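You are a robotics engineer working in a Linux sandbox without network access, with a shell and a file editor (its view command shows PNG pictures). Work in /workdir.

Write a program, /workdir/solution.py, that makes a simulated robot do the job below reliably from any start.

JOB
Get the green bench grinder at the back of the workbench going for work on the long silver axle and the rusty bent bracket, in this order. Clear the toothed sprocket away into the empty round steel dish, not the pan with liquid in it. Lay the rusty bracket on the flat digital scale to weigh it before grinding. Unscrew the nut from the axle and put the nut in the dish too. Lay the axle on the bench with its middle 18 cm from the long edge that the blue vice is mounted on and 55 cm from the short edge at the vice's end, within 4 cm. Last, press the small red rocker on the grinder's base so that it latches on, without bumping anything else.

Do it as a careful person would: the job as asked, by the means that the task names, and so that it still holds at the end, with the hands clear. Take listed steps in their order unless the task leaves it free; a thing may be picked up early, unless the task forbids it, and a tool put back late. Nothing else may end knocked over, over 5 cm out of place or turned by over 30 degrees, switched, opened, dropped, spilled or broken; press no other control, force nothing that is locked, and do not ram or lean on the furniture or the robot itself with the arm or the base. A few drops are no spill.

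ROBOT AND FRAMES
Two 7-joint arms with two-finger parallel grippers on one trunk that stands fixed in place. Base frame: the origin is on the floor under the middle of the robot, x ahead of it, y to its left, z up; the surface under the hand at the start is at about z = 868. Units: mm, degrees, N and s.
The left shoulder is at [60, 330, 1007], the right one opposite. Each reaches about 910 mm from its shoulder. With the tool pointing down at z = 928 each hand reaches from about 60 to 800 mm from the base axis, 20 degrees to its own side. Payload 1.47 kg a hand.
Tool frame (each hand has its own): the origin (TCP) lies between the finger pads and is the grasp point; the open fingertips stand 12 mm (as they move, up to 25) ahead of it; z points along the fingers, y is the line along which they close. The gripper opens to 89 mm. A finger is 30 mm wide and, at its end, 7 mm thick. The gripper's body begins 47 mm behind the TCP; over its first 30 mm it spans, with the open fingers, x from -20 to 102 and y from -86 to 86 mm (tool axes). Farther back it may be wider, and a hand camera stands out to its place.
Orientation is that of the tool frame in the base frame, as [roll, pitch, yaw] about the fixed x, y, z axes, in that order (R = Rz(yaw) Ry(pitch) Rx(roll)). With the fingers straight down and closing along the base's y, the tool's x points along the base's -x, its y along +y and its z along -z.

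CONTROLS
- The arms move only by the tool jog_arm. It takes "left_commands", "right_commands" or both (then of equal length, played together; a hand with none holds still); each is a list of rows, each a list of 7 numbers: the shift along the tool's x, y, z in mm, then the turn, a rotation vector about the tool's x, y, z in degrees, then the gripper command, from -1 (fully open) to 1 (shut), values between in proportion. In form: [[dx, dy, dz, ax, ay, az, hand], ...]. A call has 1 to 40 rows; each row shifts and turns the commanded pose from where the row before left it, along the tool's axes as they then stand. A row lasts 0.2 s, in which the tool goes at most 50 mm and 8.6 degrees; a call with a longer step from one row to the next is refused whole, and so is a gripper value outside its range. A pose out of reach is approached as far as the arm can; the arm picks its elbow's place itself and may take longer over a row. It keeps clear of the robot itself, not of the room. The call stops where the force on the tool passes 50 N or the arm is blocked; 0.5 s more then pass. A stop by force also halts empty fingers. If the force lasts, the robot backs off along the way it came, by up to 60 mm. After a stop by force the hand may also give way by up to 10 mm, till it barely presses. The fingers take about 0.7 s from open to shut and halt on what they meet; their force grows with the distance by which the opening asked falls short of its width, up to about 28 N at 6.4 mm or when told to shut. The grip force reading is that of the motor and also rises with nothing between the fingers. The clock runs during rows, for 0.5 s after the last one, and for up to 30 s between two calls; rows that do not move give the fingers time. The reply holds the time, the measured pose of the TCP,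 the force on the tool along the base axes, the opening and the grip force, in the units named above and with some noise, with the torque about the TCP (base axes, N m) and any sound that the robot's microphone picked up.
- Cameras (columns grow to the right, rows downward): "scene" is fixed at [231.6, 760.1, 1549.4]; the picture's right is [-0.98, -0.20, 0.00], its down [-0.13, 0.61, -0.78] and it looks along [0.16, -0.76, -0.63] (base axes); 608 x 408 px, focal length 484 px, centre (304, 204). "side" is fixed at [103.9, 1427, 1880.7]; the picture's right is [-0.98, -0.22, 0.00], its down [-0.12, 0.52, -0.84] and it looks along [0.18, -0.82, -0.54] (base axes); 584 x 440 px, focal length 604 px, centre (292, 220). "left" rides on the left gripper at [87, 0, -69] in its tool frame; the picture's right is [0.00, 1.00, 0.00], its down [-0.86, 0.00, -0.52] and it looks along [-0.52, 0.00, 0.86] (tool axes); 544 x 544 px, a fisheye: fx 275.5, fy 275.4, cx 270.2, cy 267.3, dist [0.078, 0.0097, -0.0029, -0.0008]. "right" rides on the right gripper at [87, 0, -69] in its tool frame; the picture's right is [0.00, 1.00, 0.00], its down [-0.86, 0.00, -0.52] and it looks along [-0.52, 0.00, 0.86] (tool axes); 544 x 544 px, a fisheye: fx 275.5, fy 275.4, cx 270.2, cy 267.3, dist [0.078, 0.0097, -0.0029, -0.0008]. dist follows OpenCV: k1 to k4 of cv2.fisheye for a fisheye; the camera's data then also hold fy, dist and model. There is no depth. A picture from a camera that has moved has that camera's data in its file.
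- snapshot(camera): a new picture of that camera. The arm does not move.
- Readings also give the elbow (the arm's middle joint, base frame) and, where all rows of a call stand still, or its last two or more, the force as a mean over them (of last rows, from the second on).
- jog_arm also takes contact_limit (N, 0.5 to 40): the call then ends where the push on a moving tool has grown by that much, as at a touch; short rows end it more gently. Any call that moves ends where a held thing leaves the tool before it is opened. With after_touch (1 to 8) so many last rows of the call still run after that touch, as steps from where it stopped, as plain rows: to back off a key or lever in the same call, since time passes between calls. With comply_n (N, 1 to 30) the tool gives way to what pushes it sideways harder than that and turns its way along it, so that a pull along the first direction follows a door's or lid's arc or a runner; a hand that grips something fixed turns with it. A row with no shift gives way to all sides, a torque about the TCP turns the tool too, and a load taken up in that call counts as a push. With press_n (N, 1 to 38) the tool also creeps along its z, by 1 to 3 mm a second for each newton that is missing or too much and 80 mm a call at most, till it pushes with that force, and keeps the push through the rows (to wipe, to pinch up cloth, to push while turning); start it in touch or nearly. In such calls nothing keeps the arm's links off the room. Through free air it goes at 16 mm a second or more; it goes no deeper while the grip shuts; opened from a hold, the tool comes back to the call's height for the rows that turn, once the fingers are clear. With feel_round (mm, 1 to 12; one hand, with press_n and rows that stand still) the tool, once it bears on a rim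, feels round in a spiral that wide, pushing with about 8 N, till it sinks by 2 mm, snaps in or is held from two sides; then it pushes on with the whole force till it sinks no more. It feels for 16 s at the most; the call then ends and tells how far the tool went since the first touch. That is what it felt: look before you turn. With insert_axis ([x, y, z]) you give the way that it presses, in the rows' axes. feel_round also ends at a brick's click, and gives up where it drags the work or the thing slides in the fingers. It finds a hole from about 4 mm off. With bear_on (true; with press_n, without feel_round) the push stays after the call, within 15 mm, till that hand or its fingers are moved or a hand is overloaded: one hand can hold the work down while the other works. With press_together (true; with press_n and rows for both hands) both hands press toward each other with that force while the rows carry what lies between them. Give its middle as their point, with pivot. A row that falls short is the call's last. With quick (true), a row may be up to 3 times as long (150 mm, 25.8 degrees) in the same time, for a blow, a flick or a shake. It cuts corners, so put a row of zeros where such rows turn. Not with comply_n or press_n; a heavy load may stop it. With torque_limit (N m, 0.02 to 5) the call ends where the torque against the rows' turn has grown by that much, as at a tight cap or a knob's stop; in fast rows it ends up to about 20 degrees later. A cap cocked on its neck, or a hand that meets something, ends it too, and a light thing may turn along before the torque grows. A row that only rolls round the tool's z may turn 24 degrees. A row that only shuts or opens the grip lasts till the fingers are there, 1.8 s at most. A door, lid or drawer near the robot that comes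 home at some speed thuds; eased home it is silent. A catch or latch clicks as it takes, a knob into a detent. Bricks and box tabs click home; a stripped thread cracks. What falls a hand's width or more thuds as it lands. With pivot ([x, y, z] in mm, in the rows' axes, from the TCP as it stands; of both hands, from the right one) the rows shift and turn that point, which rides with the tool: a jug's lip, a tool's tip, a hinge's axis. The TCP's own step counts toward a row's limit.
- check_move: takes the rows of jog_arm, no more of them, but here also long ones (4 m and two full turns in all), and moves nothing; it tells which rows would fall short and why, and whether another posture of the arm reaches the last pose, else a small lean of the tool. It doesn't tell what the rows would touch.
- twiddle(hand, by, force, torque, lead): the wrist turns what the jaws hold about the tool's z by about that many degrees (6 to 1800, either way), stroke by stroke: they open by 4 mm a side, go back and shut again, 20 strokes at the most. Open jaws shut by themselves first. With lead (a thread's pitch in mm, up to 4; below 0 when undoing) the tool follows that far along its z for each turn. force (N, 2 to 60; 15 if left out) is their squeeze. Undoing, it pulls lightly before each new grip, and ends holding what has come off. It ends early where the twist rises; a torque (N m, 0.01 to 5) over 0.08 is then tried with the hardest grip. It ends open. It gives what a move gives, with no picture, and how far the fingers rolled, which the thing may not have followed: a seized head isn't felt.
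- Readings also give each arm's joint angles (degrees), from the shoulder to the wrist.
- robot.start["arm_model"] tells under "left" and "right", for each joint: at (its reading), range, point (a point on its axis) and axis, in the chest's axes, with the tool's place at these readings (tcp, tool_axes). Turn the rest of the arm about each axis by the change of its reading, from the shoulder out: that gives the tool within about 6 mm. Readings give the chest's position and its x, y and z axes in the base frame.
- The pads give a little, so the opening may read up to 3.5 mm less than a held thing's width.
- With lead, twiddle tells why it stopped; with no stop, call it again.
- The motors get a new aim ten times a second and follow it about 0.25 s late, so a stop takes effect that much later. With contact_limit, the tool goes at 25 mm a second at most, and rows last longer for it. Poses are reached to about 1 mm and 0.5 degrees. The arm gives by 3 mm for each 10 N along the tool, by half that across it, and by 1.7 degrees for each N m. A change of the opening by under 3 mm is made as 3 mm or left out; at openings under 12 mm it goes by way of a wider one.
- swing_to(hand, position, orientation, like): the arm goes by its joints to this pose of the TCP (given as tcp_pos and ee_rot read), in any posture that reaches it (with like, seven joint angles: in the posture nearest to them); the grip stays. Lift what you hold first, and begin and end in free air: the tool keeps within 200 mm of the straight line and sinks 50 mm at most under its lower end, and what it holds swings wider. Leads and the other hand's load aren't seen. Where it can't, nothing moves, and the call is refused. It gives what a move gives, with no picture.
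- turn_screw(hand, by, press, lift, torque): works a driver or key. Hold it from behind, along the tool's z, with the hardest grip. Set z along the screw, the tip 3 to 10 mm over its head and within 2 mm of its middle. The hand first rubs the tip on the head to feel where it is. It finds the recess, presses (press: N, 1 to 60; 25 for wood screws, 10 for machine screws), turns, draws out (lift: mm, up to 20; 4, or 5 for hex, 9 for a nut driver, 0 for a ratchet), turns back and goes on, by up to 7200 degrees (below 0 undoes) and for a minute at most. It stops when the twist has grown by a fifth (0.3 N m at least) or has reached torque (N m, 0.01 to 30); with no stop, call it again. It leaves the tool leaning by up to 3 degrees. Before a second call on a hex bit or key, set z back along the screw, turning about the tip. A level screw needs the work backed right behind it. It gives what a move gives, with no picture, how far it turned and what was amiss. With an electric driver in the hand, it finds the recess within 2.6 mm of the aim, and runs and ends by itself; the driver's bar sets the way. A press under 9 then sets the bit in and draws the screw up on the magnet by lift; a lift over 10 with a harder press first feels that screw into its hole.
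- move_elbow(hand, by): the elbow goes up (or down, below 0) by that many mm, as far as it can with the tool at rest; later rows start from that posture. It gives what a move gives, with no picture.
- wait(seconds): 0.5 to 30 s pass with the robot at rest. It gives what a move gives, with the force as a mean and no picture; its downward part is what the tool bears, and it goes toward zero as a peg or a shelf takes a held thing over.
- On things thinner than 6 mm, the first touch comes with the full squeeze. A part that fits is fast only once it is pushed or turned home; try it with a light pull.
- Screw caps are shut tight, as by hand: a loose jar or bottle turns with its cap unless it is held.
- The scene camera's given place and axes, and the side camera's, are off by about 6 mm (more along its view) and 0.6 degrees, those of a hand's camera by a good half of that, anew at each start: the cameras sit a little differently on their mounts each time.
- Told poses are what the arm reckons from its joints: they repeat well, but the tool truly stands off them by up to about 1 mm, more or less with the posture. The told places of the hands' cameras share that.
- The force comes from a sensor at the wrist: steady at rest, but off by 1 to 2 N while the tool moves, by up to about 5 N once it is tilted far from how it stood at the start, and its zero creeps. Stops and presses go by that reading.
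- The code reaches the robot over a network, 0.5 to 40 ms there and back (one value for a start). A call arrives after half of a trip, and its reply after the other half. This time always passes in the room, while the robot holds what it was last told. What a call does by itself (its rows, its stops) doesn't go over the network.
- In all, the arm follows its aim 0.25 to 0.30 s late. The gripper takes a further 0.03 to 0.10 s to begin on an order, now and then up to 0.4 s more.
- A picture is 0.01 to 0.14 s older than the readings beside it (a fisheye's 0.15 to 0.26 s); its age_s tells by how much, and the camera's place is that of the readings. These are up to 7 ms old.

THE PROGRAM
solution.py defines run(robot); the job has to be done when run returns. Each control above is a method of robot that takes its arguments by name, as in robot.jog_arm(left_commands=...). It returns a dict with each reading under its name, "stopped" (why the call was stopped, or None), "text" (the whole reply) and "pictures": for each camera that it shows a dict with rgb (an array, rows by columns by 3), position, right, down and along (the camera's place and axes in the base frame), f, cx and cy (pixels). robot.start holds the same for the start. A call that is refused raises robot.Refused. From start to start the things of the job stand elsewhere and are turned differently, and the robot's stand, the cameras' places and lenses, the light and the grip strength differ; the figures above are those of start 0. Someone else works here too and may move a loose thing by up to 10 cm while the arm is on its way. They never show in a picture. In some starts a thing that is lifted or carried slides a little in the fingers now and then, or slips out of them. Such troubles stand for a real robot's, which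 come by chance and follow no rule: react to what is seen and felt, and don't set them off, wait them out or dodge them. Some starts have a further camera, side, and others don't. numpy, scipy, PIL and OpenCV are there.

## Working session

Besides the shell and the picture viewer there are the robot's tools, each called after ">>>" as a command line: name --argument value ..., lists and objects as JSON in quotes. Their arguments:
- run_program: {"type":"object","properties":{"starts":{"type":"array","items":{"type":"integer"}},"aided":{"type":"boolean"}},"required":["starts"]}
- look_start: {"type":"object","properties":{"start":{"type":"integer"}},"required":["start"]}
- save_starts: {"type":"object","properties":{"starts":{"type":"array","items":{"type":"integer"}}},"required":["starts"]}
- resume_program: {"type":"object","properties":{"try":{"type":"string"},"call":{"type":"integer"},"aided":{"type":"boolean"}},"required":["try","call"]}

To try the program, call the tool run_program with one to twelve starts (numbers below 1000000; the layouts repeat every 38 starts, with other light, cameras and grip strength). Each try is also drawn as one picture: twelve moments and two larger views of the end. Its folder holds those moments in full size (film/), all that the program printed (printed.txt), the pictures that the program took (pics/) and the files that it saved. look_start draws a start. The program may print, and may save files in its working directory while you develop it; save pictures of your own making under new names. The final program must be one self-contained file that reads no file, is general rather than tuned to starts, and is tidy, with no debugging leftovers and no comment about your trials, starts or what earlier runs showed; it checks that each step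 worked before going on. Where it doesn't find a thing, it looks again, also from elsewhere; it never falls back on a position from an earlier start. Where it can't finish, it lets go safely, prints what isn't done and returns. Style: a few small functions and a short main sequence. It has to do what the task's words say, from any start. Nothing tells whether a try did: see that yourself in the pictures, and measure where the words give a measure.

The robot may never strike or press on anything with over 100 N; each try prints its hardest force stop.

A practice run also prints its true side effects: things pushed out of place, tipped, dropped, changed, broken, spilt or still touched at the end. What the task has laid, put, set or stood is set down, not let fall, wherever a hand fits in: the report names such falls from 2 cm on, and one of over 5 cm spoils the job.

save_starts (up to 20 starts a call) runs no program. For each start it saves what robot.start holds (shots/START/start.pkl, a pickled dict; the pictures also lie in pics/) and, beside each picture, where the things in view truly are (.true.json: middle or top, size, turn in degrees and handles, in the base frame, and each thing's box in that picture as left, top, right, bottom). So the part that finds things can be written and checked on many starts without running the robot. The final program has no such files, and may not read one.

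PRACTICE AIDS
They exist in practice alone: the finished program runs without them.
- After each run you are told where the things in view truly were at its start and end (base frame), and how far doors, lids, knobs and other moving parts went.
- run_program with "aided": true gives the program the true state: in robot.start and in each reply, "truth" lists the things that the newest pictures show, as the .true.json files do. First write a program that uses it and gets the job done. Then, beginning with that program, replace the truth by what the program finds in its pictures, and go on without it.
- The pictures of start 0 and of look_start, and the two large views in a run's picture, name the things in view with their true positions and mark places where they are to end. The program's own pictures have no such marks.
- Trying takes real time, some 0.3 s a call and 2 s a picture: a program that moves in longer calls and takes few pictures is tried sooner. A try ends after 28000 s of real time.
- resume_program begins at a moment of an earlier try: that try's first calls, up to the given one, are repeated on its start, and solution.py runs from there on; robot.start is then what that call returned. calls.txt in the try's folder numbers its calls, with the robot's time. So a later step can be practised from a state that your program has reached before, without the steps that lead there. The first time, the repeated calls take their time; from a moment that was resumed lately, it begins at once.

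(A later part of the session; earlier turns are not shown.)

>>> run_program --starts '[38,46,43,67]'

```text
start 38: the program ran to its end; ended at 558 s after 130 calls; force stops 0; side effects: none; picture: runs/011_start38/film.png
truly, at the start (base frame, mm): greasy drive sprocket middle [393.0, 301.0, 873.0], turned 163.0 degrees; steel parts dish middle [419.0, -12.0, 889.0], turned 173.0 degrees; rusty exhaust hanger middle [539.0, -166.0, 885.0], turned 162.0 degrees; kitchen scale pan top [598.0, 170.0, 886.0], turned -90.0 degrees; front wheel axle middle [280.0, 159.0, 878.0], turned 0.0 degrees; workbench top [600.0, 547.0, 868.0], turned -90.0 degrees; bench grinder switch middle [694.0, -120.0, 896.0], turned to -7.0 degrees (shut -7.0, open 7.0); vice jaw middle [250.0, -170.0, 938.0], slid to 0.0 (shut 0.0, open 80.0); vice screw bar middle [175.0, -170.0, 914.0], turned to 0.0 degrees (shut 0.0, open 200.0); axle nut middle [280.0, 67.0, 878.0], turned 0.0 degrees; kitchen scale tare button middle [494.0, 115.0, 887.0], slid to -0.0 (shut 0.0, open 2.0); kitchen scale middle [580.0, 170.0, 877.0], turned -90.0 degrees; bench grinder wheels middle [770.0, -120.0, 993.0], turned to 0.0 degrees (shut 0.0, open 180.0)
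truly, at the end (base frame, mm): greasy drive sprocket middle [431.0, -22.0, 887.0], turned 140.0 degrees; steel parts dish middle [419.0, -12.0, 889.0], turned 173.0 degrees; rusty exhaust hanger middle [597.0, 171.0, 903.0], turned -140.0 degrees; kitchen scale pan top [598.0, 170.0, 886.0], turned -90.0 degrees; front wheel axle middle [422.0, 212.0, 876.0], turned -179.0 degrees; workbench top [600.0, 547.0, 868.0], turned -90.0 degrees; bench grinder switch middle [694.0, -120.0, 896.0], turned to 7.0 degrees (shut -7.0, open 7.0); red sorting tray middle [470.0, -570.0, 978.0], turned -90.0 degrees; yellow sorting tray middle [470.0, -705.0, 978.0], turned -86.0 degrees; vice jaw middle [250.0, -170.0, 938.0], slid to 0.0 (shut 0.0, open 80.0); degreaser spray bottle trigger middle [670.0, -529.0, 1140.0], turned to -0.0 degrees (shut 0.0, open 20.0); vice screw bar middle [175.0, -170.0, 914.0], turned to 0.0 degrees (shut 0.0, open 200.0)
truly, parts that move: bench grinder switch turns from -7 (shut) to 7 (open) degrees: -7 at the start, -7 to 7 on the way, 7 at the end; vice jaw slides from 0 (shut) to 80 (open) mm: 0 at the start, 0 to 0 on the way, 0 at the end; vice screw bar turns from 0 (shut) to 200 (open) degrees: 0 at the start, 0 to 0 on the way, 0 at the end; kitchen scale tare button slides from 0 (shut) to 2 (open) mm: -0 at the start, -0 to -0 on the way, -0 at the end; bench grinder wheels turns from 0 (shut) to 180 (open) degrees: 0 at the start, 0 to 11297.6 on the way, 11297.6 at the end; degreaser spray bottle trigger turns from 0 (shut) to 20 (open) degrees: -0 at the start, -0 to -0 on the way, -0 at the end
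real time 897 cpu 120

start 46: the program ran to its end; ended at 756 s after 196 calls; force stops 0; side effects: none; picture: runs/011_start46/film.png
truly, at the start (base frame, mm): greasy drive sprocket middle [369.0, 249.0, 873.0], turned 21.0 degrees; steel parts dish middle [597.0, -115.0, 889.0], turned -127.0 degrees; rusty exhaust hanger middle [443.0, -221.0, 885.0], turned 92.0 degrees; kitchen scale pan top [598.0, 170.0, 886.0], turned -90.0 degrees; front wheel axle middle [280.0, 159.0, 878.0], turned 0.0 degrees; workbench top [600.0, 547.0, 868.0], turned -90.0 degrees; bench grinder switch middle [694.0, -120.0, 896.0], turned to -7.0 degrees (shut -7.0, open 7.0); vice jaw middle [250.0, -170.0, 938.0], slid to 0.0 (shut 0.0, open 80.0); axle nut middle [280.0, 67.0, 878.0], turned 0.0 degrees; kitchen scale tare button middle [494.0, 115.0, 887.0], slid to -0.0 (shut 0.0, open 2.0); vice screw bar middle [175.0, -170.0, 914.0], turned to 0.0 degrees (shut 0.0, open 200.0); kitchen scale middle [580.0, 170.0, 877.0], turned -90.0 degrees; round engine cover middle [572.0, 414.0, 877.0], turned -70.0 degrees; bench grinder wheels middle [770.0, -120.0, 993.0], turned to 0.0 degrees (shut 0.0, open 180.0)
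truly, at the end (base frame, mm): greasy drive sprocket middle [545.0, -117.0, 887.0], turned 45.0 degrees; steel parts dish middle [553.0, -113.0, 889.0], turned -129.0 degrees; rusty exhaust hanger middle [601.0, 171.0, 903.0], turned 80.0 degrees; kitchen scale pan top [598.0, 171.0, 886.0], turned -91.0 degrees; front wheel axle middle [422.0, 210.0, 876.0], turned 180.0 degrees; workbench top [600.0, 547.0, 868.0], turned -90.0 degrees; bench grinder switch middle [694.0, -120.0, 896.0], turned to 7.0 degrees (shut -7.0, open 7.0); red sorting tray middle [470.0, -570.0, 978.0], turned -90.0 degrees; yellow sorting tray middle [470.0, -705.0, 978.0], turned -86.0 degrees; vice jaw middle [250.0, -170.0, 938.0], slid to 0.0 (shut 0.0, open 80.0); degreaser spray bottle trigger middle [670.0, -529.0, 1140.0], turned to -0.0 degrees (shut 0.0, open 20.0); vice screw bar middle [175.0, -170.0, 914.0], turned to 0.0 degrees (shut 0.0, open 200.0)
truly, parts that move: bench grinder switch turns from -7 (shut) to 7 (open) degrees: -7 at the start, -7 to 7 on the way, 7 at the end; vice jaw slides from 0 (shut) to 80 (open) mm: 0 at the start, 0 to 0 on the way, 0 at the end; kitchen scale tare button slides from 0 (shut) to 2 (open) mm: -0 at the start, -0 to -0 on the way, -0 at the end; vice screw bar turns from 0 (shut) to 200 (open) degrees: 0 at the start, 0 to 0 on the way, 0 at the end; bench grinder wheels turns from 0 (shut) to 180 (open) degrees: 0 at the start, 0 to 12202.9 on the way, 12202.9 at the end; degreaser spray bottle trigger turns from 0 (shut) to 20 (open) degrees: -0 at the start, -0 to -0 on the way, -0 at the end
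real time 1161 cpu 168

start 43: the program ran to its end; ended at 571 s after 134 calls; force stops 0; side effects: none; picture: runs/011_start43/film.png
truly, at the start (base frame, mm): greasy drive sprocket middle [406.0, 162.0, 873.0], turned 6.0 degrees; steel parts dish middle [380.0, 0.0, 889.0], turned -90.0 degrees; rusty exhaust hanger middle [676.0, -128.0, 885.0], turned -85.0 degrees; kitchen scale pan top [598.0, 170.0, 886.0], turned -90.0 degrees; front wheel axle middle [280.0, 159.0, 878.0], turned 0.0 degrees; workbench top [600.0, 548.0, 868.0], turned -90.0 degrees; bench grinder switch middle [695.0, -120.0, 896.0], turned to -7.0 degrees (shut -7.0, open 7.0); vice jaw middle [250.0, -170.0, 938.0], slid to 0.0 (shut 0.0, open 80.0); vice screw bar middle [175.0, -170.0, 914.0], turned to 0.0 degrees (shut 0.0, open 200.0); kitchen scale tare button middle [494.0, 115.0, 887.0], slid to -0.0 (shut 0.0, open 2.0); axle nut middle [280.0, 67.0, 878.0], turned 0.0 degrees; kitchen scale middle [580.0, 170.0, 877.0], turned -90.0 degrees; bench grinder wheels middle [770.0, -120.0, 993.0], turned to 0.0 degrees (shut 0.0, open 180.0)
truly, at the end (base frame, mm): greasy drive sprocket middle [395.0, 4.0, 887.0], turned -6.0 degrees; steel parts dish middle [379.0, 0.0, 889.0], turned -90.0 degrees; rusty exhaust hanger middle [598.0, 171.0, 903.0], turned -60.0 degrees; kitchen scale pan top [598.0, 170.0, 886.0], turned -90.0 degrees; front wheel axle middle [421.0, 208.0, 876.0], turned -179.0 degrees; workbench top [600.0, 548.0, 868.0], turned -90.0 degrees; bench grinder switch middle [695.0, -120.0, 896.0], turned to 7.0 degrees (shut -7.0, open 7.0); red sorting tray middle [470.0, -570.0, 978.0], turned -90.0 degrees; yellow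 sorting tray middle [470.0, -705.0, 978.0], turned -86.0 degrees; vice jaw middle [250.0, -170.0, 938.0], slid to 0.0 (shut 0.0, open 80.0); degreaser spray bottle trigger middle [670.0, -529.0, 1140.0], turned to -0.0 degrees (shut 0.0, open 20.0); vice screw bar middle [175.0, -170.0, 914.0], turned to 0.0 degrees (shut 0.0, open 200.0)
truly, parts that move: bench grinder switch turns from -7 (shut) to 7 (open) degrees: -7 at the start, -7 to 7 on the way, 7 at the end; vice jaw slides from 0 (shut) to 80 (open) mm: 0 at the start, 0 to 0 on the way, 0 at the end; vice screw bar turns from 0 (shut) to 200 (open) degrees: 0 at the start, 0 to 0 on the way, 0 at the end; kitchen scale tare button slides from 0 (shut) to 2 (open) mm: -0 at the start, -0 to -0 on the way, -0 at the end; bench grinder wheels turns from 0 (shut) to 180 (open) degrees: 0 at the start, 0 to 11623.5 on the way, 11623.5 at the end; degreaser spray bottle trigger turns from 0 (shut) to 20 (open) degrees: -0 at the start, -0 to -0 on the way, -0 at the end
real time 928 cpu 113

start 67: the program ran to its end; ended at 581 s after 134 calls; force stops 0; side effects: vice screw was changed; picture: runs/011_start67/film.png
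truly, at the start (base frame, mm): greasy drive sprocket middle [474.0, 254.0, 873.0], turned 178.0 degrees; steel parts dish middle [619.0, -127.0, 889.0], turned 84.0 degrees; rusty exhaust hanger middle [800.0, -260.0, 885.0], turned 64.0 degrees; kitchen scale pan top [798.0, 70.0, 886.0], turned -90.0 degrees; front wheel axle middle [480.0, 59.0, 878.0], turned 0.0 degrees; workbench top [800.0, 447.0, 868.0], turned -90.0 degrees; bench grinder switch middle [894.0, -220.0, 896.0], turned to -7.0 degrees (shut -7.0, open 7.0); vice jaw middle [450.0, -270.0, 938.0], slid to 0.0 (shut 0.0, open 80.0); vice screw bar middle [375.0, -270.0, 914.0], turned to 0.0 degrees (shut 0.0, open 200.0); axle nut middle [480.0, -33.0, 878.0], turned 0.0 degrees
truly, at the end (base frame, mm): greasy drive sprocket middle [630.0, -135.0, 887.0], turned 140.0 degrees; steel parts dish middle [619.0, -127.0, 889.0], turned 84.0 degrees; rusty exhaust hanger middle [799.0, 69.0, 903.0], turned 140.0 degrees; kitchen scale pan top [798.0, 70.0, 886.0], turned -90.0 degrees; front wheel axle middle [617.0, 109.0, 876.0], turned 179.0 degrees; workbench top [800.0, 447.0, 868.0], turned -90.0 degrees; bench grinder switch middle [894.0, -220.0, 896.0], turned to 7.0 degrees (shut -7.0, open 7.0); vice screw bar middle [375.0, -270.0, 914.0], turned to 10.1 degrees (shut 0.0, open 200.0); vice jaw middle [449.0, -270.0, 938.0], slid to 0.2 (shut 0.0, open 80.0)
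truly, parts that move: bench grinder switch turns from -7 (shut) to 7 (open) degrees: -7 at the start, -7 to 7 on the way, 7 at the end; vice jaw slides from 0 (shut) to 80 (open) mm: 0 at the start, 0 to 0.2 on the way, 0.2 at the end; vice screw bar turns from 0 (shut) to 200 (open) degrees: 0 at the start, 0 to 10.1 on the way, 10.1 at the end; kitchen scale tare button slides from 0 (shut) to 2 (open) mm: -0 at the start, -0 to -0 on the way, -0 at the end; bench grinder wheels turns from 0 (shut) to 180 (open) degrees: 0 at the start, 0 to 15027.2 on the way, 15027.2 at the end; degreaser spray bottle trigger turns from 0 (shut) to 20 (open) degrees: -0 at the start, -0 to -0 on the way, -0 at the end
real time 930 cpu 110
```

```bash
cd /workdir && cut -c1-215 runs/011_start67/log.txt | grep -v "^   look" | head -130
```

```text
   6.6 l travel/park/travel [229.7, 520.2, 1190.0] w 88.9 F [-0.3, 0.0, 0.1] J [-23, -38, -13, 111, -8, 106, 12]
  11.6 r travel/travel/tour [359.8, -219.3, 1150.2] w 88.9 F [-0.2, -0.1, -0.6] J [12, -47, 8, 132, -1, 72, 20]
  15.1 r travel/travel/tour [599.9, -199.9, 1169.9] w 88.9 F [-0.5, -0.2, -0.5] J [7, -2, 8, 94, -7, 64, 17]
  17.9 r travel/travel/tour [520.6, -49.6, 1149.8] w 88.9 F [0.2, -0.2, -0.8] J [16, -3, 19, 98, -14, 66, 40]
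  21.7 r travel/travel/tour [440.2, -100.1, 1129.9] w 88.9 F [0.1, 0.2, 0.0] J [17, -5, 12, 96, 1, 89, -48]
  27.4 r travel/park/travel [228.9, -519.2, 1190.3] w 88.9 F [0.2, 0.3, 0.1] J [-25, -38, -12, 111, -7, 105, 11]
  29.5 l travel/travel/tour [359.7, 360.2, 1150.1] w 88.9 F [-0.4, 0.4, -0.1] J [-4, -52, -1, 135, 0, 72, -5]
  32.9 l travel/travel/tour [600.5, 260.4, 1170.4] w 88.9 F [-0.1, 0.0, 0.2] J [-1, -4, 9, 96, -3, 63, 9]
  35.9 l travel/travel/tour [519.6, 70.9, 1150.4] w 88.9 F [-0.2, 0.1, 0.0] J [8, -6, 24, 100, -11, 65, 36]
  39.8 l travel/travel/tour [439.1, 140.8, 1130.9] w 88.9 F [0.0, -0.4, 0.0] J [11, -9, 13, 100, 2, 88, -54]
     fit vice 1.21 sh 1.00 [ 577. -270.  868.] 0.0
     fit bench 1.46 sh 1.00 [ 440. -439.  868.] 0.0
     fit grinder 1.68 sh 1.00 [ 891. -220.  868.] 0.0
     fit scale 1.73 sh 1.00 [779.  70. 868.] 0.0
     fit dish 1.76 sh 1.00 [ 619.2 -126.5  868. ] 0.0
     fit sprocket 1.52 sh 1.00 [473.8 254.4 868. ] -1.5
     fit bracket 1.67 sh 1.00 [ 799.8 -260.4  868. ] 64.1
     fit axle 1.37 sh 1.00 [479.1  59.  868. ] -90.0
  71.5 l grip/approach/take [439.5, 140.8, 1130.8] w 88.9 F [0.0, -0.3, 0.3] J [11, -9, 13, 100, 2, 88, -54]
  74.1 l travel/travel/approach [473.6, 255.1, 992.2] w 88.9 F [-0.4, -0.2, 0.1] J [0, -10, 10, 124, 2, 66, 6]
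     fit sprocket 2.19 sh 1.00 [472.9 254.  868. ] -1.5
     fit axle 1.57 sh 0.88 [477.3  56.3 868. ] -90.0
  77.7 l approach/take/put [472.4, 255.1, 992.7] w 88.9 F [0.0, -0.1, 0.1] J [0, -10, 10, 124, 2, 66, 6]
  83.1 l feel/pick/take [472.4, 254.9, 880.4] w 88.9 F [-0.3, -0.3, 0.7] J [0, -2, 10, 135, 0, 47, 8] stopped in row 23 (left hand): TOUCH
  83.8 l pick/take/put [472.8, 255.5, 886.9] w 88.9 F [0.0, 0.1, -0.3] J [0, -3, 10, 134, 1, 48, 7]
  85.5 l grip/pick/take [472.8, 255.0, 886.8] w 73.7 F [0.0, -0.5, -0.3] J [0, -3, 10, 134, 1, 48, 8]
  86.4 l pick/take/put [472.5, 255.0, 895.6] w 73.7 F [-0.2, -0.4, -1.7] J [0, -4, 10, 134, 1, 50, 8]
  91.0 l feel/pick/take [472.8, 253.2, 990.5] w 73.7 F [-0.2, 0.0, -1.8] J [0, -10, 9, 124, 2, 66, 7]
  94.9 l travel/travel/approach [625.7, -133.1, 1004.0] w 73.7 F [0.0, 0.4, -1.2] J [29, 45, 19, 52, -16, 68, 5]
     fit scale 1.53 sh 0.63 [780.  70. 868.] -0.8
     fit dish 2.02 sh 0.50 [ 619.2 -126.5  868. ] 0.0
     fit bracket 1.68 sh 0.69 [ 798.9 -259.4  868. ] 64.1
     fit axle 0.13 sh 0.64 [499.4 -50.6 868. ] -143.1
 100.0 l approach/set_down/put [625.5, -133.1, 1003.1] w 73.7 F [0.0, 0.1, -1.6] J [29, 45, 20, 52, -16, 68, 5]
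 103.9 l feel/lower/set_down [625.9, -133.0, 919.6] w 73.7 F [-0.3, 0.2, -1.8] J [27, 45, 19, 65, -16, 55, 7]
 105.8 l feel/lower/set_down [626.2, -131.9, 906.0] w 73.7 F [0.8, -1.1, 2.1] J [27, 46, 19, 66, -16, 53, 7]
 107.3 l feel/lower/set_down [626.2, -131.8, 903.1] w 73.7 F [0.3, -0.1, 1.6] J [27, 46, 19, 67, -16, 53, 7] stopped in row 4 (left hand): TOUCH
 108.2 l grip/set_down/put [626.2, -131.8, 903.0] w 82.5 F [-0.2, 0.1, 0.1] J [27, 46, 19, 67, -16, 53, 7]
 110.2 l set_down/put [625.6, -132.4, 1004.8] w 82.5 F [-0.4, 0.0, -0.1] J [29, 44, 19, 52, -15, 68, 5]
 111.1 l grip/set_down/put [625.5, -132.5, 1004.6] w 88.9 F [-0.3, 0.0, -0.3] J [29, 44, 19, 52, -15, 68, 5]
     fit scale 1.59 sh 0.54 [780.  70. 868.] -0.8
     fit dish 1.70 sh 0.99 [ 620.  -126.5  868. ] 0.0
     fit sprocket 2.03 sh 1.00 [ 629.2 -135.5  882. ] -40.2
     fit bracket 1.72 sh 0.73 [ 798.9 -259.4  868. ] 64.1
     fit axle 0.36 sh 0.85 [542.7 -67.3 868. ] -126.4
 117.4 r grip/approach/take [229.3, -519.7, 1189.6] w 34.1 F [-0.1, -0.1, 0.2] J [-25, -38, -12, 111, -7, 105, 11]
 123.5 l travel/park/travel [229.8, 518.5, 1192.1] w 88.9 F [0.0, -0.2, -0.2] J [-21, -38, -13, 111, -8, 106, 12]
 128.8 r travel/travel/approach [816.4, -201.2, 1012.8] w 34.1 F [-0.4, 0.0, -0.2] J [9, 45, 10, 54, -32, 59, 52]
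     fit dish 0.23 sh 0.14 [ 735.  -187.3  868. ] 0.0
     fit sprocket 0.21 sh 0.82 [ 735.2 -167.2  868. ] -47.3
     fit bracket 1.58 sh 0.76 [ 799.2 -260.2  868. ] 64.1
 133.2 r approach/take/put [818.2, -205.0, 1011.5] w 34.1 F [0.1, -0.2, -0.4] J [9, 45, 9, 53, -32, 59, 52]
 138.1 r feel/pick/take [818.3, -205.6, 906.6] w 34.1 F [-0.2, 0.0, -0.2] J [9, 48, 6, 65, -36, 45, 60]
 139.3 r grip/pick/take [818.2, -205.4, 907.8] w 4.8 F [0.3, -0.2, 0.0] J [9, 48, 6, 65, -36, 45, 59]
 140.2 r pick/take/put [818.1, -205.3, 915.3] w 5.3 F [-0.2, 0.0, -2.3] J [9, 47, 7, 65, -35, 46, 59]
 144.8 r feel/pick/take [818.2, -205.7, 1012.5] w 5.3 F [-0.2, -0.1, -2.3] J [10, 45, 8, 53, -31, 58, 52]
 147.3 r travel/travel/approach [707.0, 50.9, 1030.6] w 5.3 F [0.3, -0.4, -1.9] J [1, 41, 41, 68, -19, 47, -12]
     fit scale 1.91 sh 0.61 [779.  69. 868.] 0.0
     fit dish 0.16 sh 0.33 [ 739.2 -152.3  868. ] 0.0
     fit sprocket 0.30 sh 0.66 [ 783.1 -150.9  868. ] -37.4
     fit axle 1.39 sh 0.57 [476.4  60.8 868. ] -91.1
 151.6 r approach/set_down/put [707.5, 49.9, 1029.4] w 5.3 F [0.3, 0.3, -2.1] J [1, 41, 41, 69, -19, 47, -12]
 156.2 r feel/lower/set_down [741.1, 89.3, 947.2] w 5.3 F [0.1, 0.0, -2.0] J [11, 55, 35, 56, -23, 44, -12]
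 158.7 r feel/lower/set_down [749.7, 100.7, 928.3] w 5.3 F [0.1, -0.1, -1.6] J [14, 60, 34, 49, -23, 45, -12]
 160.1 r feel/lower/set_down [749.8, 100.6, 928.2] w 5.3 F [0.2, -0.1, 0.1] J [14, 60, 34, 49, -23, 45, -12] stopped in row 4 (right hand): TOUCH
 161.0 r grip/set_down/put [749.8, 100.6, 928.0] w 14.7 F [0.4, 0.1, -0.3] J [14, 60, 34, 49, -23, 45, -12]
 163.5 r set_down/put [706.6, 49.8, 1028.8] w 14.7 F [0.3, 0.0, -0.3] J [2, 40, 39, 69, -18, 46, -13]
 164.9 r grip/set_down/put [706.6, 49.9, 1028.6] w 88.4 F [0.3, 0.1, -0.4] J [2, 41, 39, 69, -18, 47, -13]
     fit scale 1.81 sh 0.98 [779.  70. 868.] 0.0
     fit dish 0.34 sh 0.81 [737.5   1.8 868. ] 0.0
     fit sprocket 0.36 sh 0.96 [672.2 -43.  868. ] -34.4
     fit bracket 1.92 sh 1.00 [798.2  68.9 886. ] 139.9
     fit axle 1.37 sh 0.52 [477.3  60.8 868. ] -91.1
 171.9 l grip/approach/take [229.7, 518.5, 1192.1] w 44.9 F [-0.2, -0.1, 0.0] J [-21, -38, -13, 111, -8, 106, 12]
 177.6 r travel/park/travel [231.9, -520.7, 1192.1] w 88.4 F [0.4, 0.1, 0.5] J [-60, -36, 6, 110, 4, 105, -5]
 182.0 l travel/travel/approach [479.4, 58.4, 999.0] w 44.9 F [-0.2, 0.1, 0.0] J [-18, 7, 54, 106, -6, 69, 128]
     fit dish 0.91 sh 0.43 [ 612.5 -124.8  868. ] 0.0
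     fit sprocket 1.60 sh 0.52 [ 632. -135.  882.] -37.4
     fit axle 1.72 sh 1.00 [480.   59.9 868. ] -90.0
 185.4 l approach/take/unscrew [479.8, 59.2, 998.8] w 44.9 F [-0.2, -0.1, 0.0] J [-18, 7, 54, 106, -6, 69, 127]
 190.7 l feel/pick/take [480.3, 59.4, 891.4] w 45.1 F [-0.1, 0.0, 0.8] J [-16, 16, 52, 116, -16, 54, 134] stopped in row 23 (left hand): TOUCH
 191.4 l pick/take/unscrew [479.4, 59.1, 893.5] w 44.9 F [0.0, 0.0, 0.0] J [-16, 16, 52, 116, -15, 54, 134]
 192.6 l grip/pick/take [479.5, 59.1, 893.7] w 11.7 F [-0.1, 0.2, 1.2] J [-16, 16, 52, 116, -15, 54, 134]
 193.5 l pick/take/unscrew [479.3, 59.3, 901.8] w 11.7 F [-0.3, -0.3, -1.8] J [-16, 15, 52, 116, -14, 55, 133]
 198.1 l feel/pick/take [479.4, 59.5, 999.6] w 11.7 F [0.0, -0.1, -1.9] J [-18, 7, 54, 106, -6, 69, 127]
 200.0 l travel/travel/unscrew [630.0, 25.1, 1020.0] w 11.7 F [0.0, 0.4, -1.8] J [-21, 34, 54, 85, 5, 57, 111]
     fit shaft 1.40 sh 0.69 [630.   10.3 998.5] -90.0
 202.0 r grip/twist_nut/unscrew [231.7, -521.0, 1191.7] w 60.5 F [0.2, -0.1, 0.3] J [-60, -36, 6, 111, 4, 105, -6]
 206.7 r travel/twist_nut/unscrew [629.4, -119.8, 1102.0] w 60.5 F [0.3, 0.7, 0.2] J [-27, 22, 37, 86, 43, 72, -5]
 209.7 r feel/twist_nut/unscrew [629.6, -70.7, 1067.4] w 60.5 F [0.4, 0.6, 0.3] J [-22, 24, 38, 90, 44, 64, -6]
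 262.4 r twist_nut/unscrew/<module> [628.9, -75.0, 1068.4] w 28.8 F [0.4, 0.5, 0.3] J [-47, 54, 85, 92, -5, 54, -158] fingers rolled: -720.0 | strokes: 5
 264.7 r feel/twist_nut/unscrew [627.1, -76.9, 1073.9] w 60.1 F [0.4, 0.6, 0.3] J [-32, 104, 131, 88, -73, 86, -175] stops so far: 1 | stopped in row 9 (right hand): the arm was blocked (forearm on something outside
 335.9 r twist_nut/unscrew/<module> [628.0, -79.3, 1072.9] w 28.8 F [0.3, 0.6, 0.3] J [-48, 52, 84, 93, -1, 54, -31] stops so far: 1 | fingers rolled: -720.0 | strokes: 6
 338.1 r feel/twist_nut/unscrew [629.2, -77.0, 1071.6] w 60.1 F [0.0, 0.8, 0.1] J [-46, 42, 75, 92, 13, 54, 10] stops so far: 1
 390.3 r twist_nut/unscrew/<module> [626.3, -81.7, 1069.6] w 28.8 F [0.2, 0.5, 0.3] J [-49, 68, 96, 92, -24, 58, -146] stops so far: 1 | fingers rolled: -720.0 | strokes: 5
 392.6 r feel/twist_nut/unscrew [622.9, -79.9, 1076.1] w 59.6 F [0.3, 0.3, 0.1] J [-32, 104, 132, 88, -73, 87, -175] hardest press of base, trunk or arm so far: 35 N | stops so far: 2 | stopped in row 9 (right hand)
 464.0 r twist_nut/unscrew/<module> [624.9, -83.7, 1074.2] w 28.4 F [0.3, 0.6, 0.1] J [-50, 52, 85, 93, -2, 54, -31] hardest press of base, trunk or arm so far: 35 N | stops so far: 2 | fingers rolled: -720.0 | stro
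 466.1 r feel/twist_nut/unscrew [630.9, -81.8, 1075.4] w 60.5 F [0.6, 0.5, 0.4] J [-46, 42, 75, 92, 13, 55, 11] hardest press of base, trunk or arm so far: 35 N | stops so far: 2
 475.1 r twist_nut/unscrew/<module> [620.5, -87.6, 1076.0] w 18.7 F [0.4, 0.8, 0.0] J [-48, 78, 104, 93, -38, 62, -158] hardest press of base, trunk or arm so far: 35 N | stops so far: 2 | fingers rolled: -200.0 | s
 477.7 r feel/twist_nut/unscrew [619.7, -124.2, 1102.5] w 18.7 F [0.4, 0.6, -0.3] J [-51, 76, 107, 90, -35, 68, -159] hardest press of base, trunk or arm so far: 35 N | stops so far: 2
 482.0 l travel/park/travel [579.8, 281.9, 963.4] w 10.8 F [-0.7, -0.1, -2.2] J [-33, 13, 41, 104, -9, 65, 102] hardest press of base, trunk or arm so far: 35 N | stops so far: 2
 488.9 r travel/travel/approach [591.1, -103.3, 1012.4] w 18.5 F [0.2, -0.2, -0.1] J [-11, 26, 45, 82, -19, 79, 75] hardest press of base, trunk or arm so far: 35 N | stops so far: 2
     fit scale 1.58 sh 0.58 [779.  70. 868.] 0.0
     fit dish 1.75 sh 0.98 [ 620.  -126.5  868. ] 0.0
     fit sprocket 2.36 sh 1.00 [ 629.5 -135.2  882. ] -40.2
 493.9 r approach/set_down/put [591.9, -102.9, 1013.5] w 18.5 F [0.2, -0.1, 0.1] J [-11, 26, 45, 81, -19, 79, 75] hardest press of base, trunk or arm so far: 35 N | stops so far: 2
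 497.8 r feel/lower/set_down [591.5, -103.3, 929.0] w 18.5 F [0.3, -0.2, 0.1] J [-11, 28, 43, 92, -21, 67, 76] hardest press of base, trunk or arm so far: 35 N | stops so far: 2
 499.9 r feel/lower/set_down [591.4, -103.3, 912.1] w 18.5 F [0.5, 0.1, 0.2] J [-11, 29, 42, 94, -22, 64, 77] hardest press of base, trunk or arm so far: 35 N | stops so far: 2
 501.7 r feel/lower/set_down [591.8, -103.0, 907.4] w 18.7 F [0.2, -0.3, 1.0] J [-10, 30, 41, 94, -22, 64, 77] hardest press of base, trunk or arm so far: 35 N | stops so far: 2 | stopped in row 6 (right hand): TOUC
 502.6 r grip/set_down/put [591.7, -103.0, 907.3] w 28.8 F [0.2, -0.1, 0.3] J [-10, 30, 42, 94, -22, 64, 77] hardest press of base, trunk or arm so far: 35 N | stops so far: 2
 504.7 r set_down/put [592.0, -103.6, 1012.4] w 28.8 F [0.4, 0.0, 0.1] J [-9, 25, 42, 82, -17, 78, 73] hardest press of base, trunk or arm so far: 35 N | stops so far: 2
 505.9 r grip/set_down/put [592.1, -103.8, 1012.6] w 88.4 F [0.2, -0.1, 0.0] J [-9, 25, 42, 82, -17, 78, 73] hardest press of base, trunk or arm so far: 35 N | stops so far: 2
     fit scale 1.63 sh 0.59 [779.  71. 868.] 0.0
     fit dish 1.73 sh 1.00 [ 620.  -126.5  868. ] 0.0
     fit sprocket 2.35 sh 1.00 [ 629.5 -135.2  882. ] -40.2
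     fit nut 1.49 sh 1.00 [583.4 -99.5 882. ] -70.0
 513.6 r travel/park/travel [229.0, -522.1, 1188.3] w 88.4 F [0.0, 0.1, 0.1] J [-42, -36, -3, 111, -1, 104, 2] hardest press of base, trunk or arm so far: 35 N | stops so far: 2
 518.6 l travel/travel/approach [620.6, 109.4, 1000.2] w 10.8 F [-0.3, 0.0, -1.2] J [-20, 42, 66, 75, -37, 85, -47] hardest press of base, trunk or arm so far: 35 N | stops so far: 2
     fit scale 1.70 sh 0.70 [779.  71. 868.] 0.0
     fit dish 0.60 sh 0.53 [735.  -4. 868.] 0.0
     fit sprocket 0.45 sh 0.65 [693.3 -41.6 868. ] -40.2
     fit bracket 1.74 sh 0.76 [798.5  71.1 886. ] 139.9
     fit nut 0.50 sh 0.90 [567.8 -41.5 868. ] -65.0
 524.3 l approach/set_down/put [620.1, 109.5, 999.7] w 10.8 F [-0.4, 0.3, -1.7] J [-20, 42, 66, 75, -37, 85, -47] hardest press of base, trunk or arm so far: 35 N | stops so far: 2
 528.3 l feel/lower/set_down [619.8, 109.5, 915.7] w 10.8 F [-0.6, 0.0, -1.6] J [-22, 45, 63, 85, -40, 74, -45] hardest press of base, trunk or arm so far: 35 N | stops so far: 2
 530.4 l feel/lower/set_down [620.1, 109.3, 898.4] w 10.8 F [-0.7, 0.1, -1.9] J [-22, 46, 62, 87, -41, 72, -44] hardest press of base, trunk or arm so far: 35 N | stops so far: 2
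 531.9 l feel/lower/set_down [620.6, 108.4, 895.8] w 11.2 F [-0.7, 0.0, 0.3] J [-23, 47, 63, 87, -42, 72, -44] hardest press of base, trunk or arm so far: 35 N | stops so far: 2 | stopped in row 5 (left hand): TOUCH
 532.8 l grip/set_down/put [620.1, 109.1, 895.6] w 22.4 F [-0.5, 0.1, -0.2] J [-22, 47, 63, 86, -42, 72, -44] hardest press of base, trunk or arm so far: 35 N | stops so far: 2
 534.8 l set_down/put [618.9, 109.3, 998.9] w 22.4 F [-0.9, 0.1, -0.1] J [-19, 41, 64, 75, -37, 85, -48] hardest press of base, trunk or arm so far: 35 N | stops so far: 2
 536.1 l grip/set_down/put [619.4, 109.5, 998.8] w 88.9 F [-0.6, -0.2, -0.3] J [-19, 41, 64, 75, -37, 85, -48] hardest press of base, trunk or arm so far: 35 N | stops so far: 2
```

View /workdir/runs/011_start67/film.png

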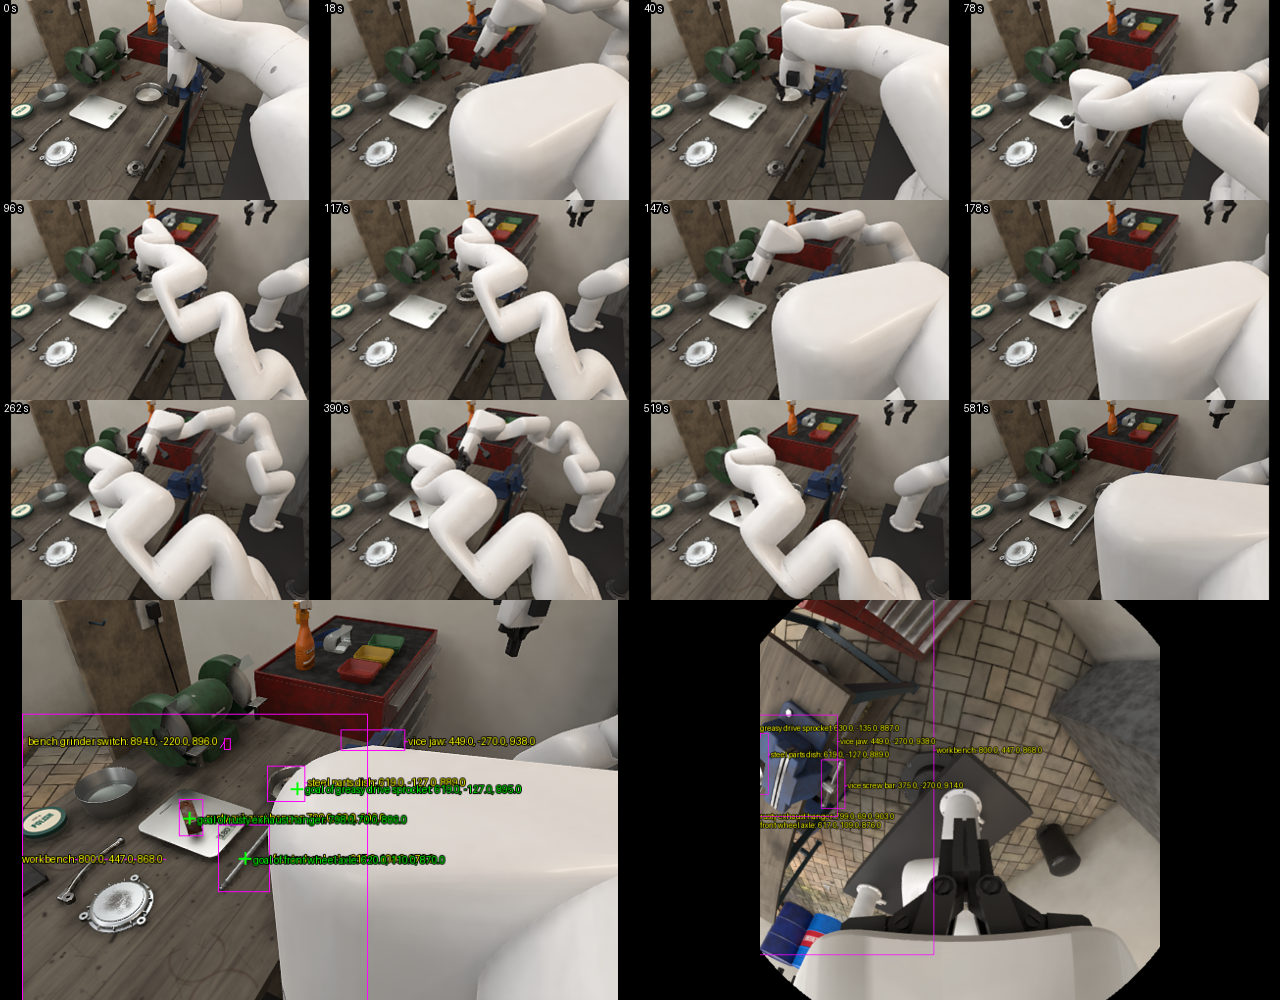

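```bash
cd /workdir && for r in 011_start38 011_start46 011_start43 009_start2 009_start10; do echo $r; grep twist_nut runs/$r/log.txt | grep -v "look\|grip/" | cut -c1-230 | sed 's/F \[[^]]*\]//; s/twist_nut.unscrew//; s/.<module>//'; done; grep -h "twiddle" -A3 runs/011_start67/calls.txt | head -20
```

```text
011_start38
 199.5 r travel/ [429.5, -16.6, 1102.0] w 60.0  J [2, -16, 16, 126, 64, 65, -9]
 202.5 r feel/ [430.9, 30.9, 1065.8] w 60.0  J [5, -11, 21, 127, 69, 55, -10]
 265.7 r  [430.3, 25.3, 1070.4] w 29.1  J [13, -11, 13, 127, 67, 54, -9] fingers rolled: -720.0 | strokes: 6
 266.5 r feel/ [430.5, 28.7, 1067.0] w 60.0  J [14, -10, 13, 127, 67, 54, -10]
 330.4 r  [430.0, 24.3, 1070.4] w 28.8  J [16, -11, 10, 127, 66, 54, -10] fingers rolled: -720.0 | strokes: 6
 331.7 r feel/ [430.7, 26.0, 1069.5] w 60.0  J [16, -11, 10, 127, 66, 54, -9]
 394.1 r  [428.5, 21.9, 1073.4] w 28.8  J [17, -12, 9, 127, 65, 54, -9] fingers rolled: -720.0 | strokes: 6
 394.9 r feel/ [431.0, 24.4, 1070.5] w 59.5  J [17, -11, 9, 127, 66, 55, -9]
 455.8 r  [427.5, 17.9, 1076.4] w 18.4  J [18, -13, 8, 128, 66, 55, -9] fingers rolled: -720.0 | strokes: 6 | stopped: it has come off its thread and is still held
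 458.4 r feel/ [428.0, -19.8, 1102.1] w 18.4  J [15, -16, 4, 128, 62, 62, -8]
011_start46
 315.9 r travel/ [430.5, -20.4, 1105.2] w 60.1  J [11, -16, 7, 126, 62, 63, -7]
 319.2 r feel/ [431.3, 28.1, 1068.7] w 60.1  J [14, -11, 12, 127, 67, 54, -9]
 380.4 r  [430.6, 23.8, 1071.1] w 28.8  J [17, -11, 9, 128, 67, 54, -10] fingers rolled: -720.0 | strokes: 6
 381.7 r feel/ [430.8, 26.4, 1069.0] w 60.1  J [17, -11, 10, 127, 67, 54, -9]
 445.0 r  [430.3, 24.2, 1071.1] w 28.8  J [18, -11, 9, 127, 66, 54, -9] fingers rolled: -720.0 | strokes: 6
 446.3 r feel/ [430.2, 21.9, 1073.0] w 59.8  J [17, -11, 9, 127, 65, 55, -9]
 509.9 r  [429.7, 17.5, 1074.6] w 28.8  J [18, -12, 8, 127, 65, 55, -9] fingers rolled: -720.0 | strokes: 6
 511.2 r feel/ [430.2, 20.6, 1072.7] w 60.1  J [18, -11, 8, 127, 66, 55, -9]
 574.3 r  [429.3, 16.7, 1075.6] w 28.8  J [18, -12, 8, 127, 65, 56, -9] fingers rolled: -720.0 | strokes: 6
 575.5 r feel/ [431.1, 18.2, 1074.6] w 59.8  J [18, -12, 8, 127, 65, 55, -9]
 584.1 r  [428.6, 13.6, 1078.8] w 18.4  J [23, -13, 2, 128, 64, 55, -148] fingers rolled: -140.0 | strokes: 2 | stopped: it has come off its thread and is still held
 587.4 r feel/ [427.8, -22.2, 1103.8] w 18.4  J [21, -17, 0, 128, 60, 61, -146]
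011_start43
 217.5 r travel/ [428.3, -18.5, 1102.3] w 60.1  J [18, -16, 2, 127, 61, 61, -7]
 220.4 r feel/ [429.6, 28.0, 1067.4] w 60.1  J [21, -11, 7, 128, 66, 52, -9]
 283.9 r  [430.0, 23.0, 1069.9] w 29.2  J [19, -11, 7, 128, 66, 54, -10] fingers rolled: -720.0 | strokes: 6
 285.1 r feel/ [430.0, 26.3, 1068.0] w 60.1  J [19, -11, 8, 128, 66, 53, -9]
 349.0 r  [429.5, 22.1, 1069.4] w 28.9  J [18, -11, 8, 128, 66, 54, -10] fingers rolled: -720.0 | strokes: 6
 350.3 r feel/ [430.2, 24.0, 1070.5] w 60.1  J [18, -11, 8, 128, 66, 54, -10]
 414.2 r  [429.3, 18.7, 1072.4] w 28.9  J [18, -12, 8, 128, 66, 55, -10] fingers rolled: -720.0 | strokes: 6
 415.5 r feel/ [429.6, 21.5, 1072.1] w 60.1  J [18, -12, 8, 128, 66, 54, -9]
 477.9 r  [429.6, 12.8, 1076.2] w 18.7  J [18, -13, 7, 128, 65, 56, -10] fingers rolled: -720.0 | strokes: 6 | stopped: it has come off its thread and is still held
 480.3 r feel/ [428.9, -24.8, 1102.3] w 18.7  J [15, -17, 4, 128, 62, 62, -8]
009_start2
 136.1 r travel/ [587.6, -121.8, 1107.5] w 59.6  J [0, 56, 10, 22, 45, 126, 11]
 138.0 r  [579.4, -71.2, 1100.4] w 59.6  J [5, 9, 3, 98, 57, 72, -10]
 141.2 r feel/ [579.5, -21.3, 1066.5] w 59.6  J [9, 12, 6, 100, 59, 65, -11]
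 204.9 r  [579.6, -26.6, 1070.7] w 28.8  J [4, 12, 11, 100, 57, 64, -10] fingers rolled: -720.0 | strokes: 6
 206.2 r  [579.4, -29.0, 1073.2] w 60.0  J [4, 11, 10, 100, 57, 64, -10]
 269.4 r  [578.5, -34.3, 1075.7] w 28.8  J [1, 11, 12, 100, 57, 66, -10] fingers rolled: -720.0 | strokes: 6
 270.7 r  [578.0, -37.7, 1076.6] w 60.0  J [1, 10, 12, 101, 57, 65, -10]
 334.9 r  [577.3, -43.2, 1080.2] w 28.8  J [0, 10, 12, 100, 57, 67, -11] fingers rolled: -720.0 | strokes: 6
 335.6 r  [575.6, -46.2, 1082.1] w 60.0  J [0, 9, 12, 101, 57, 66, -10]
 397.6 r  [576.0, -55.2, 1088.0] w 18.8  J [0, 9, 11, 101, 57, 68, -10] fingers rolled: -720.0 | strokes: 6 | stopped: it has come off its thread and is still held
 399.9 r feel/ [575.3, -92.2, 1113.6] w 18.8  J [-3, 7, 9, 99, 56, 74, -10]
009_start10
 136.8 r travel/ [489.9, 36.6, 1094.3] w 60.0  J [-3, 30, 31, 76, 43, 94, 4]
 138.6 r  [429.4, 28.7, 1098.8] w 60.0  J [-7, -14, 31, 124, 68, 61, -7]
 141.7 r feel/ [428.3, 78.5, 1067.8] w 60.0  J [-4, -7, 37, 122, 70, 50, -7]
 205.7 r  [429.4, 74.9, 1069.5] w 29.1  J [11, -6, 22, 123, 69, 50, -7] fingers rolled: -720.0 | strokes: 6
 207.0 r  [428.4, 71.4, 1070.4] w 60.0  J [11, -7, 22, 123, 68, 49, -6]
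 268.9 r  [428.7, 67.9, 1074.4] w 29.1  J [16, -8, 17, 123, 65, 49, -4] fingers rolled: -720.0 | strokes: 6
 269.9 r  [427.4, 67.4, 1075.3] w 60.0  J [16, -8, 16, 124, 67, 49, -6]
 332.4 r  [427.5, 62.9, 1078.0] w 29.1  J [18, -9, 14, 124, 67, 49, -6] fingers rolled: -720.0 | strokes: 6
 333.7 r  [427.1, 59.7, 1077.9] w 60.0  J [18, -9, 13, 124, 67, 50, -7]
 392.4 r  [426.7, 52.5, 1083.2] w 18.9  J [19, -10, 12, 125, 67, 51, -6] fingers rolled: -720.0 | strokes: 6 | stopped: it has come off its thread and is still held
 394.7 r feel/ [425.7, 15.1, 1109.6] w 18.9  J [17, -15, 8, 126, 63, 57, -5]
88 262.4 s twiddle
89 264.7 s jog_arm
90 335.9 s twiddle
91 338.1 s jog_arm
92 390.3 s twiddle
93 392.6 s jog_arm
94 464.0 s twiddle
95 466.1 s jog_arm
96 475.1 s twiddle
97 477.7 s jog_arm
98 482.0 s jog_arm
99 488.9 s jog_arm
```

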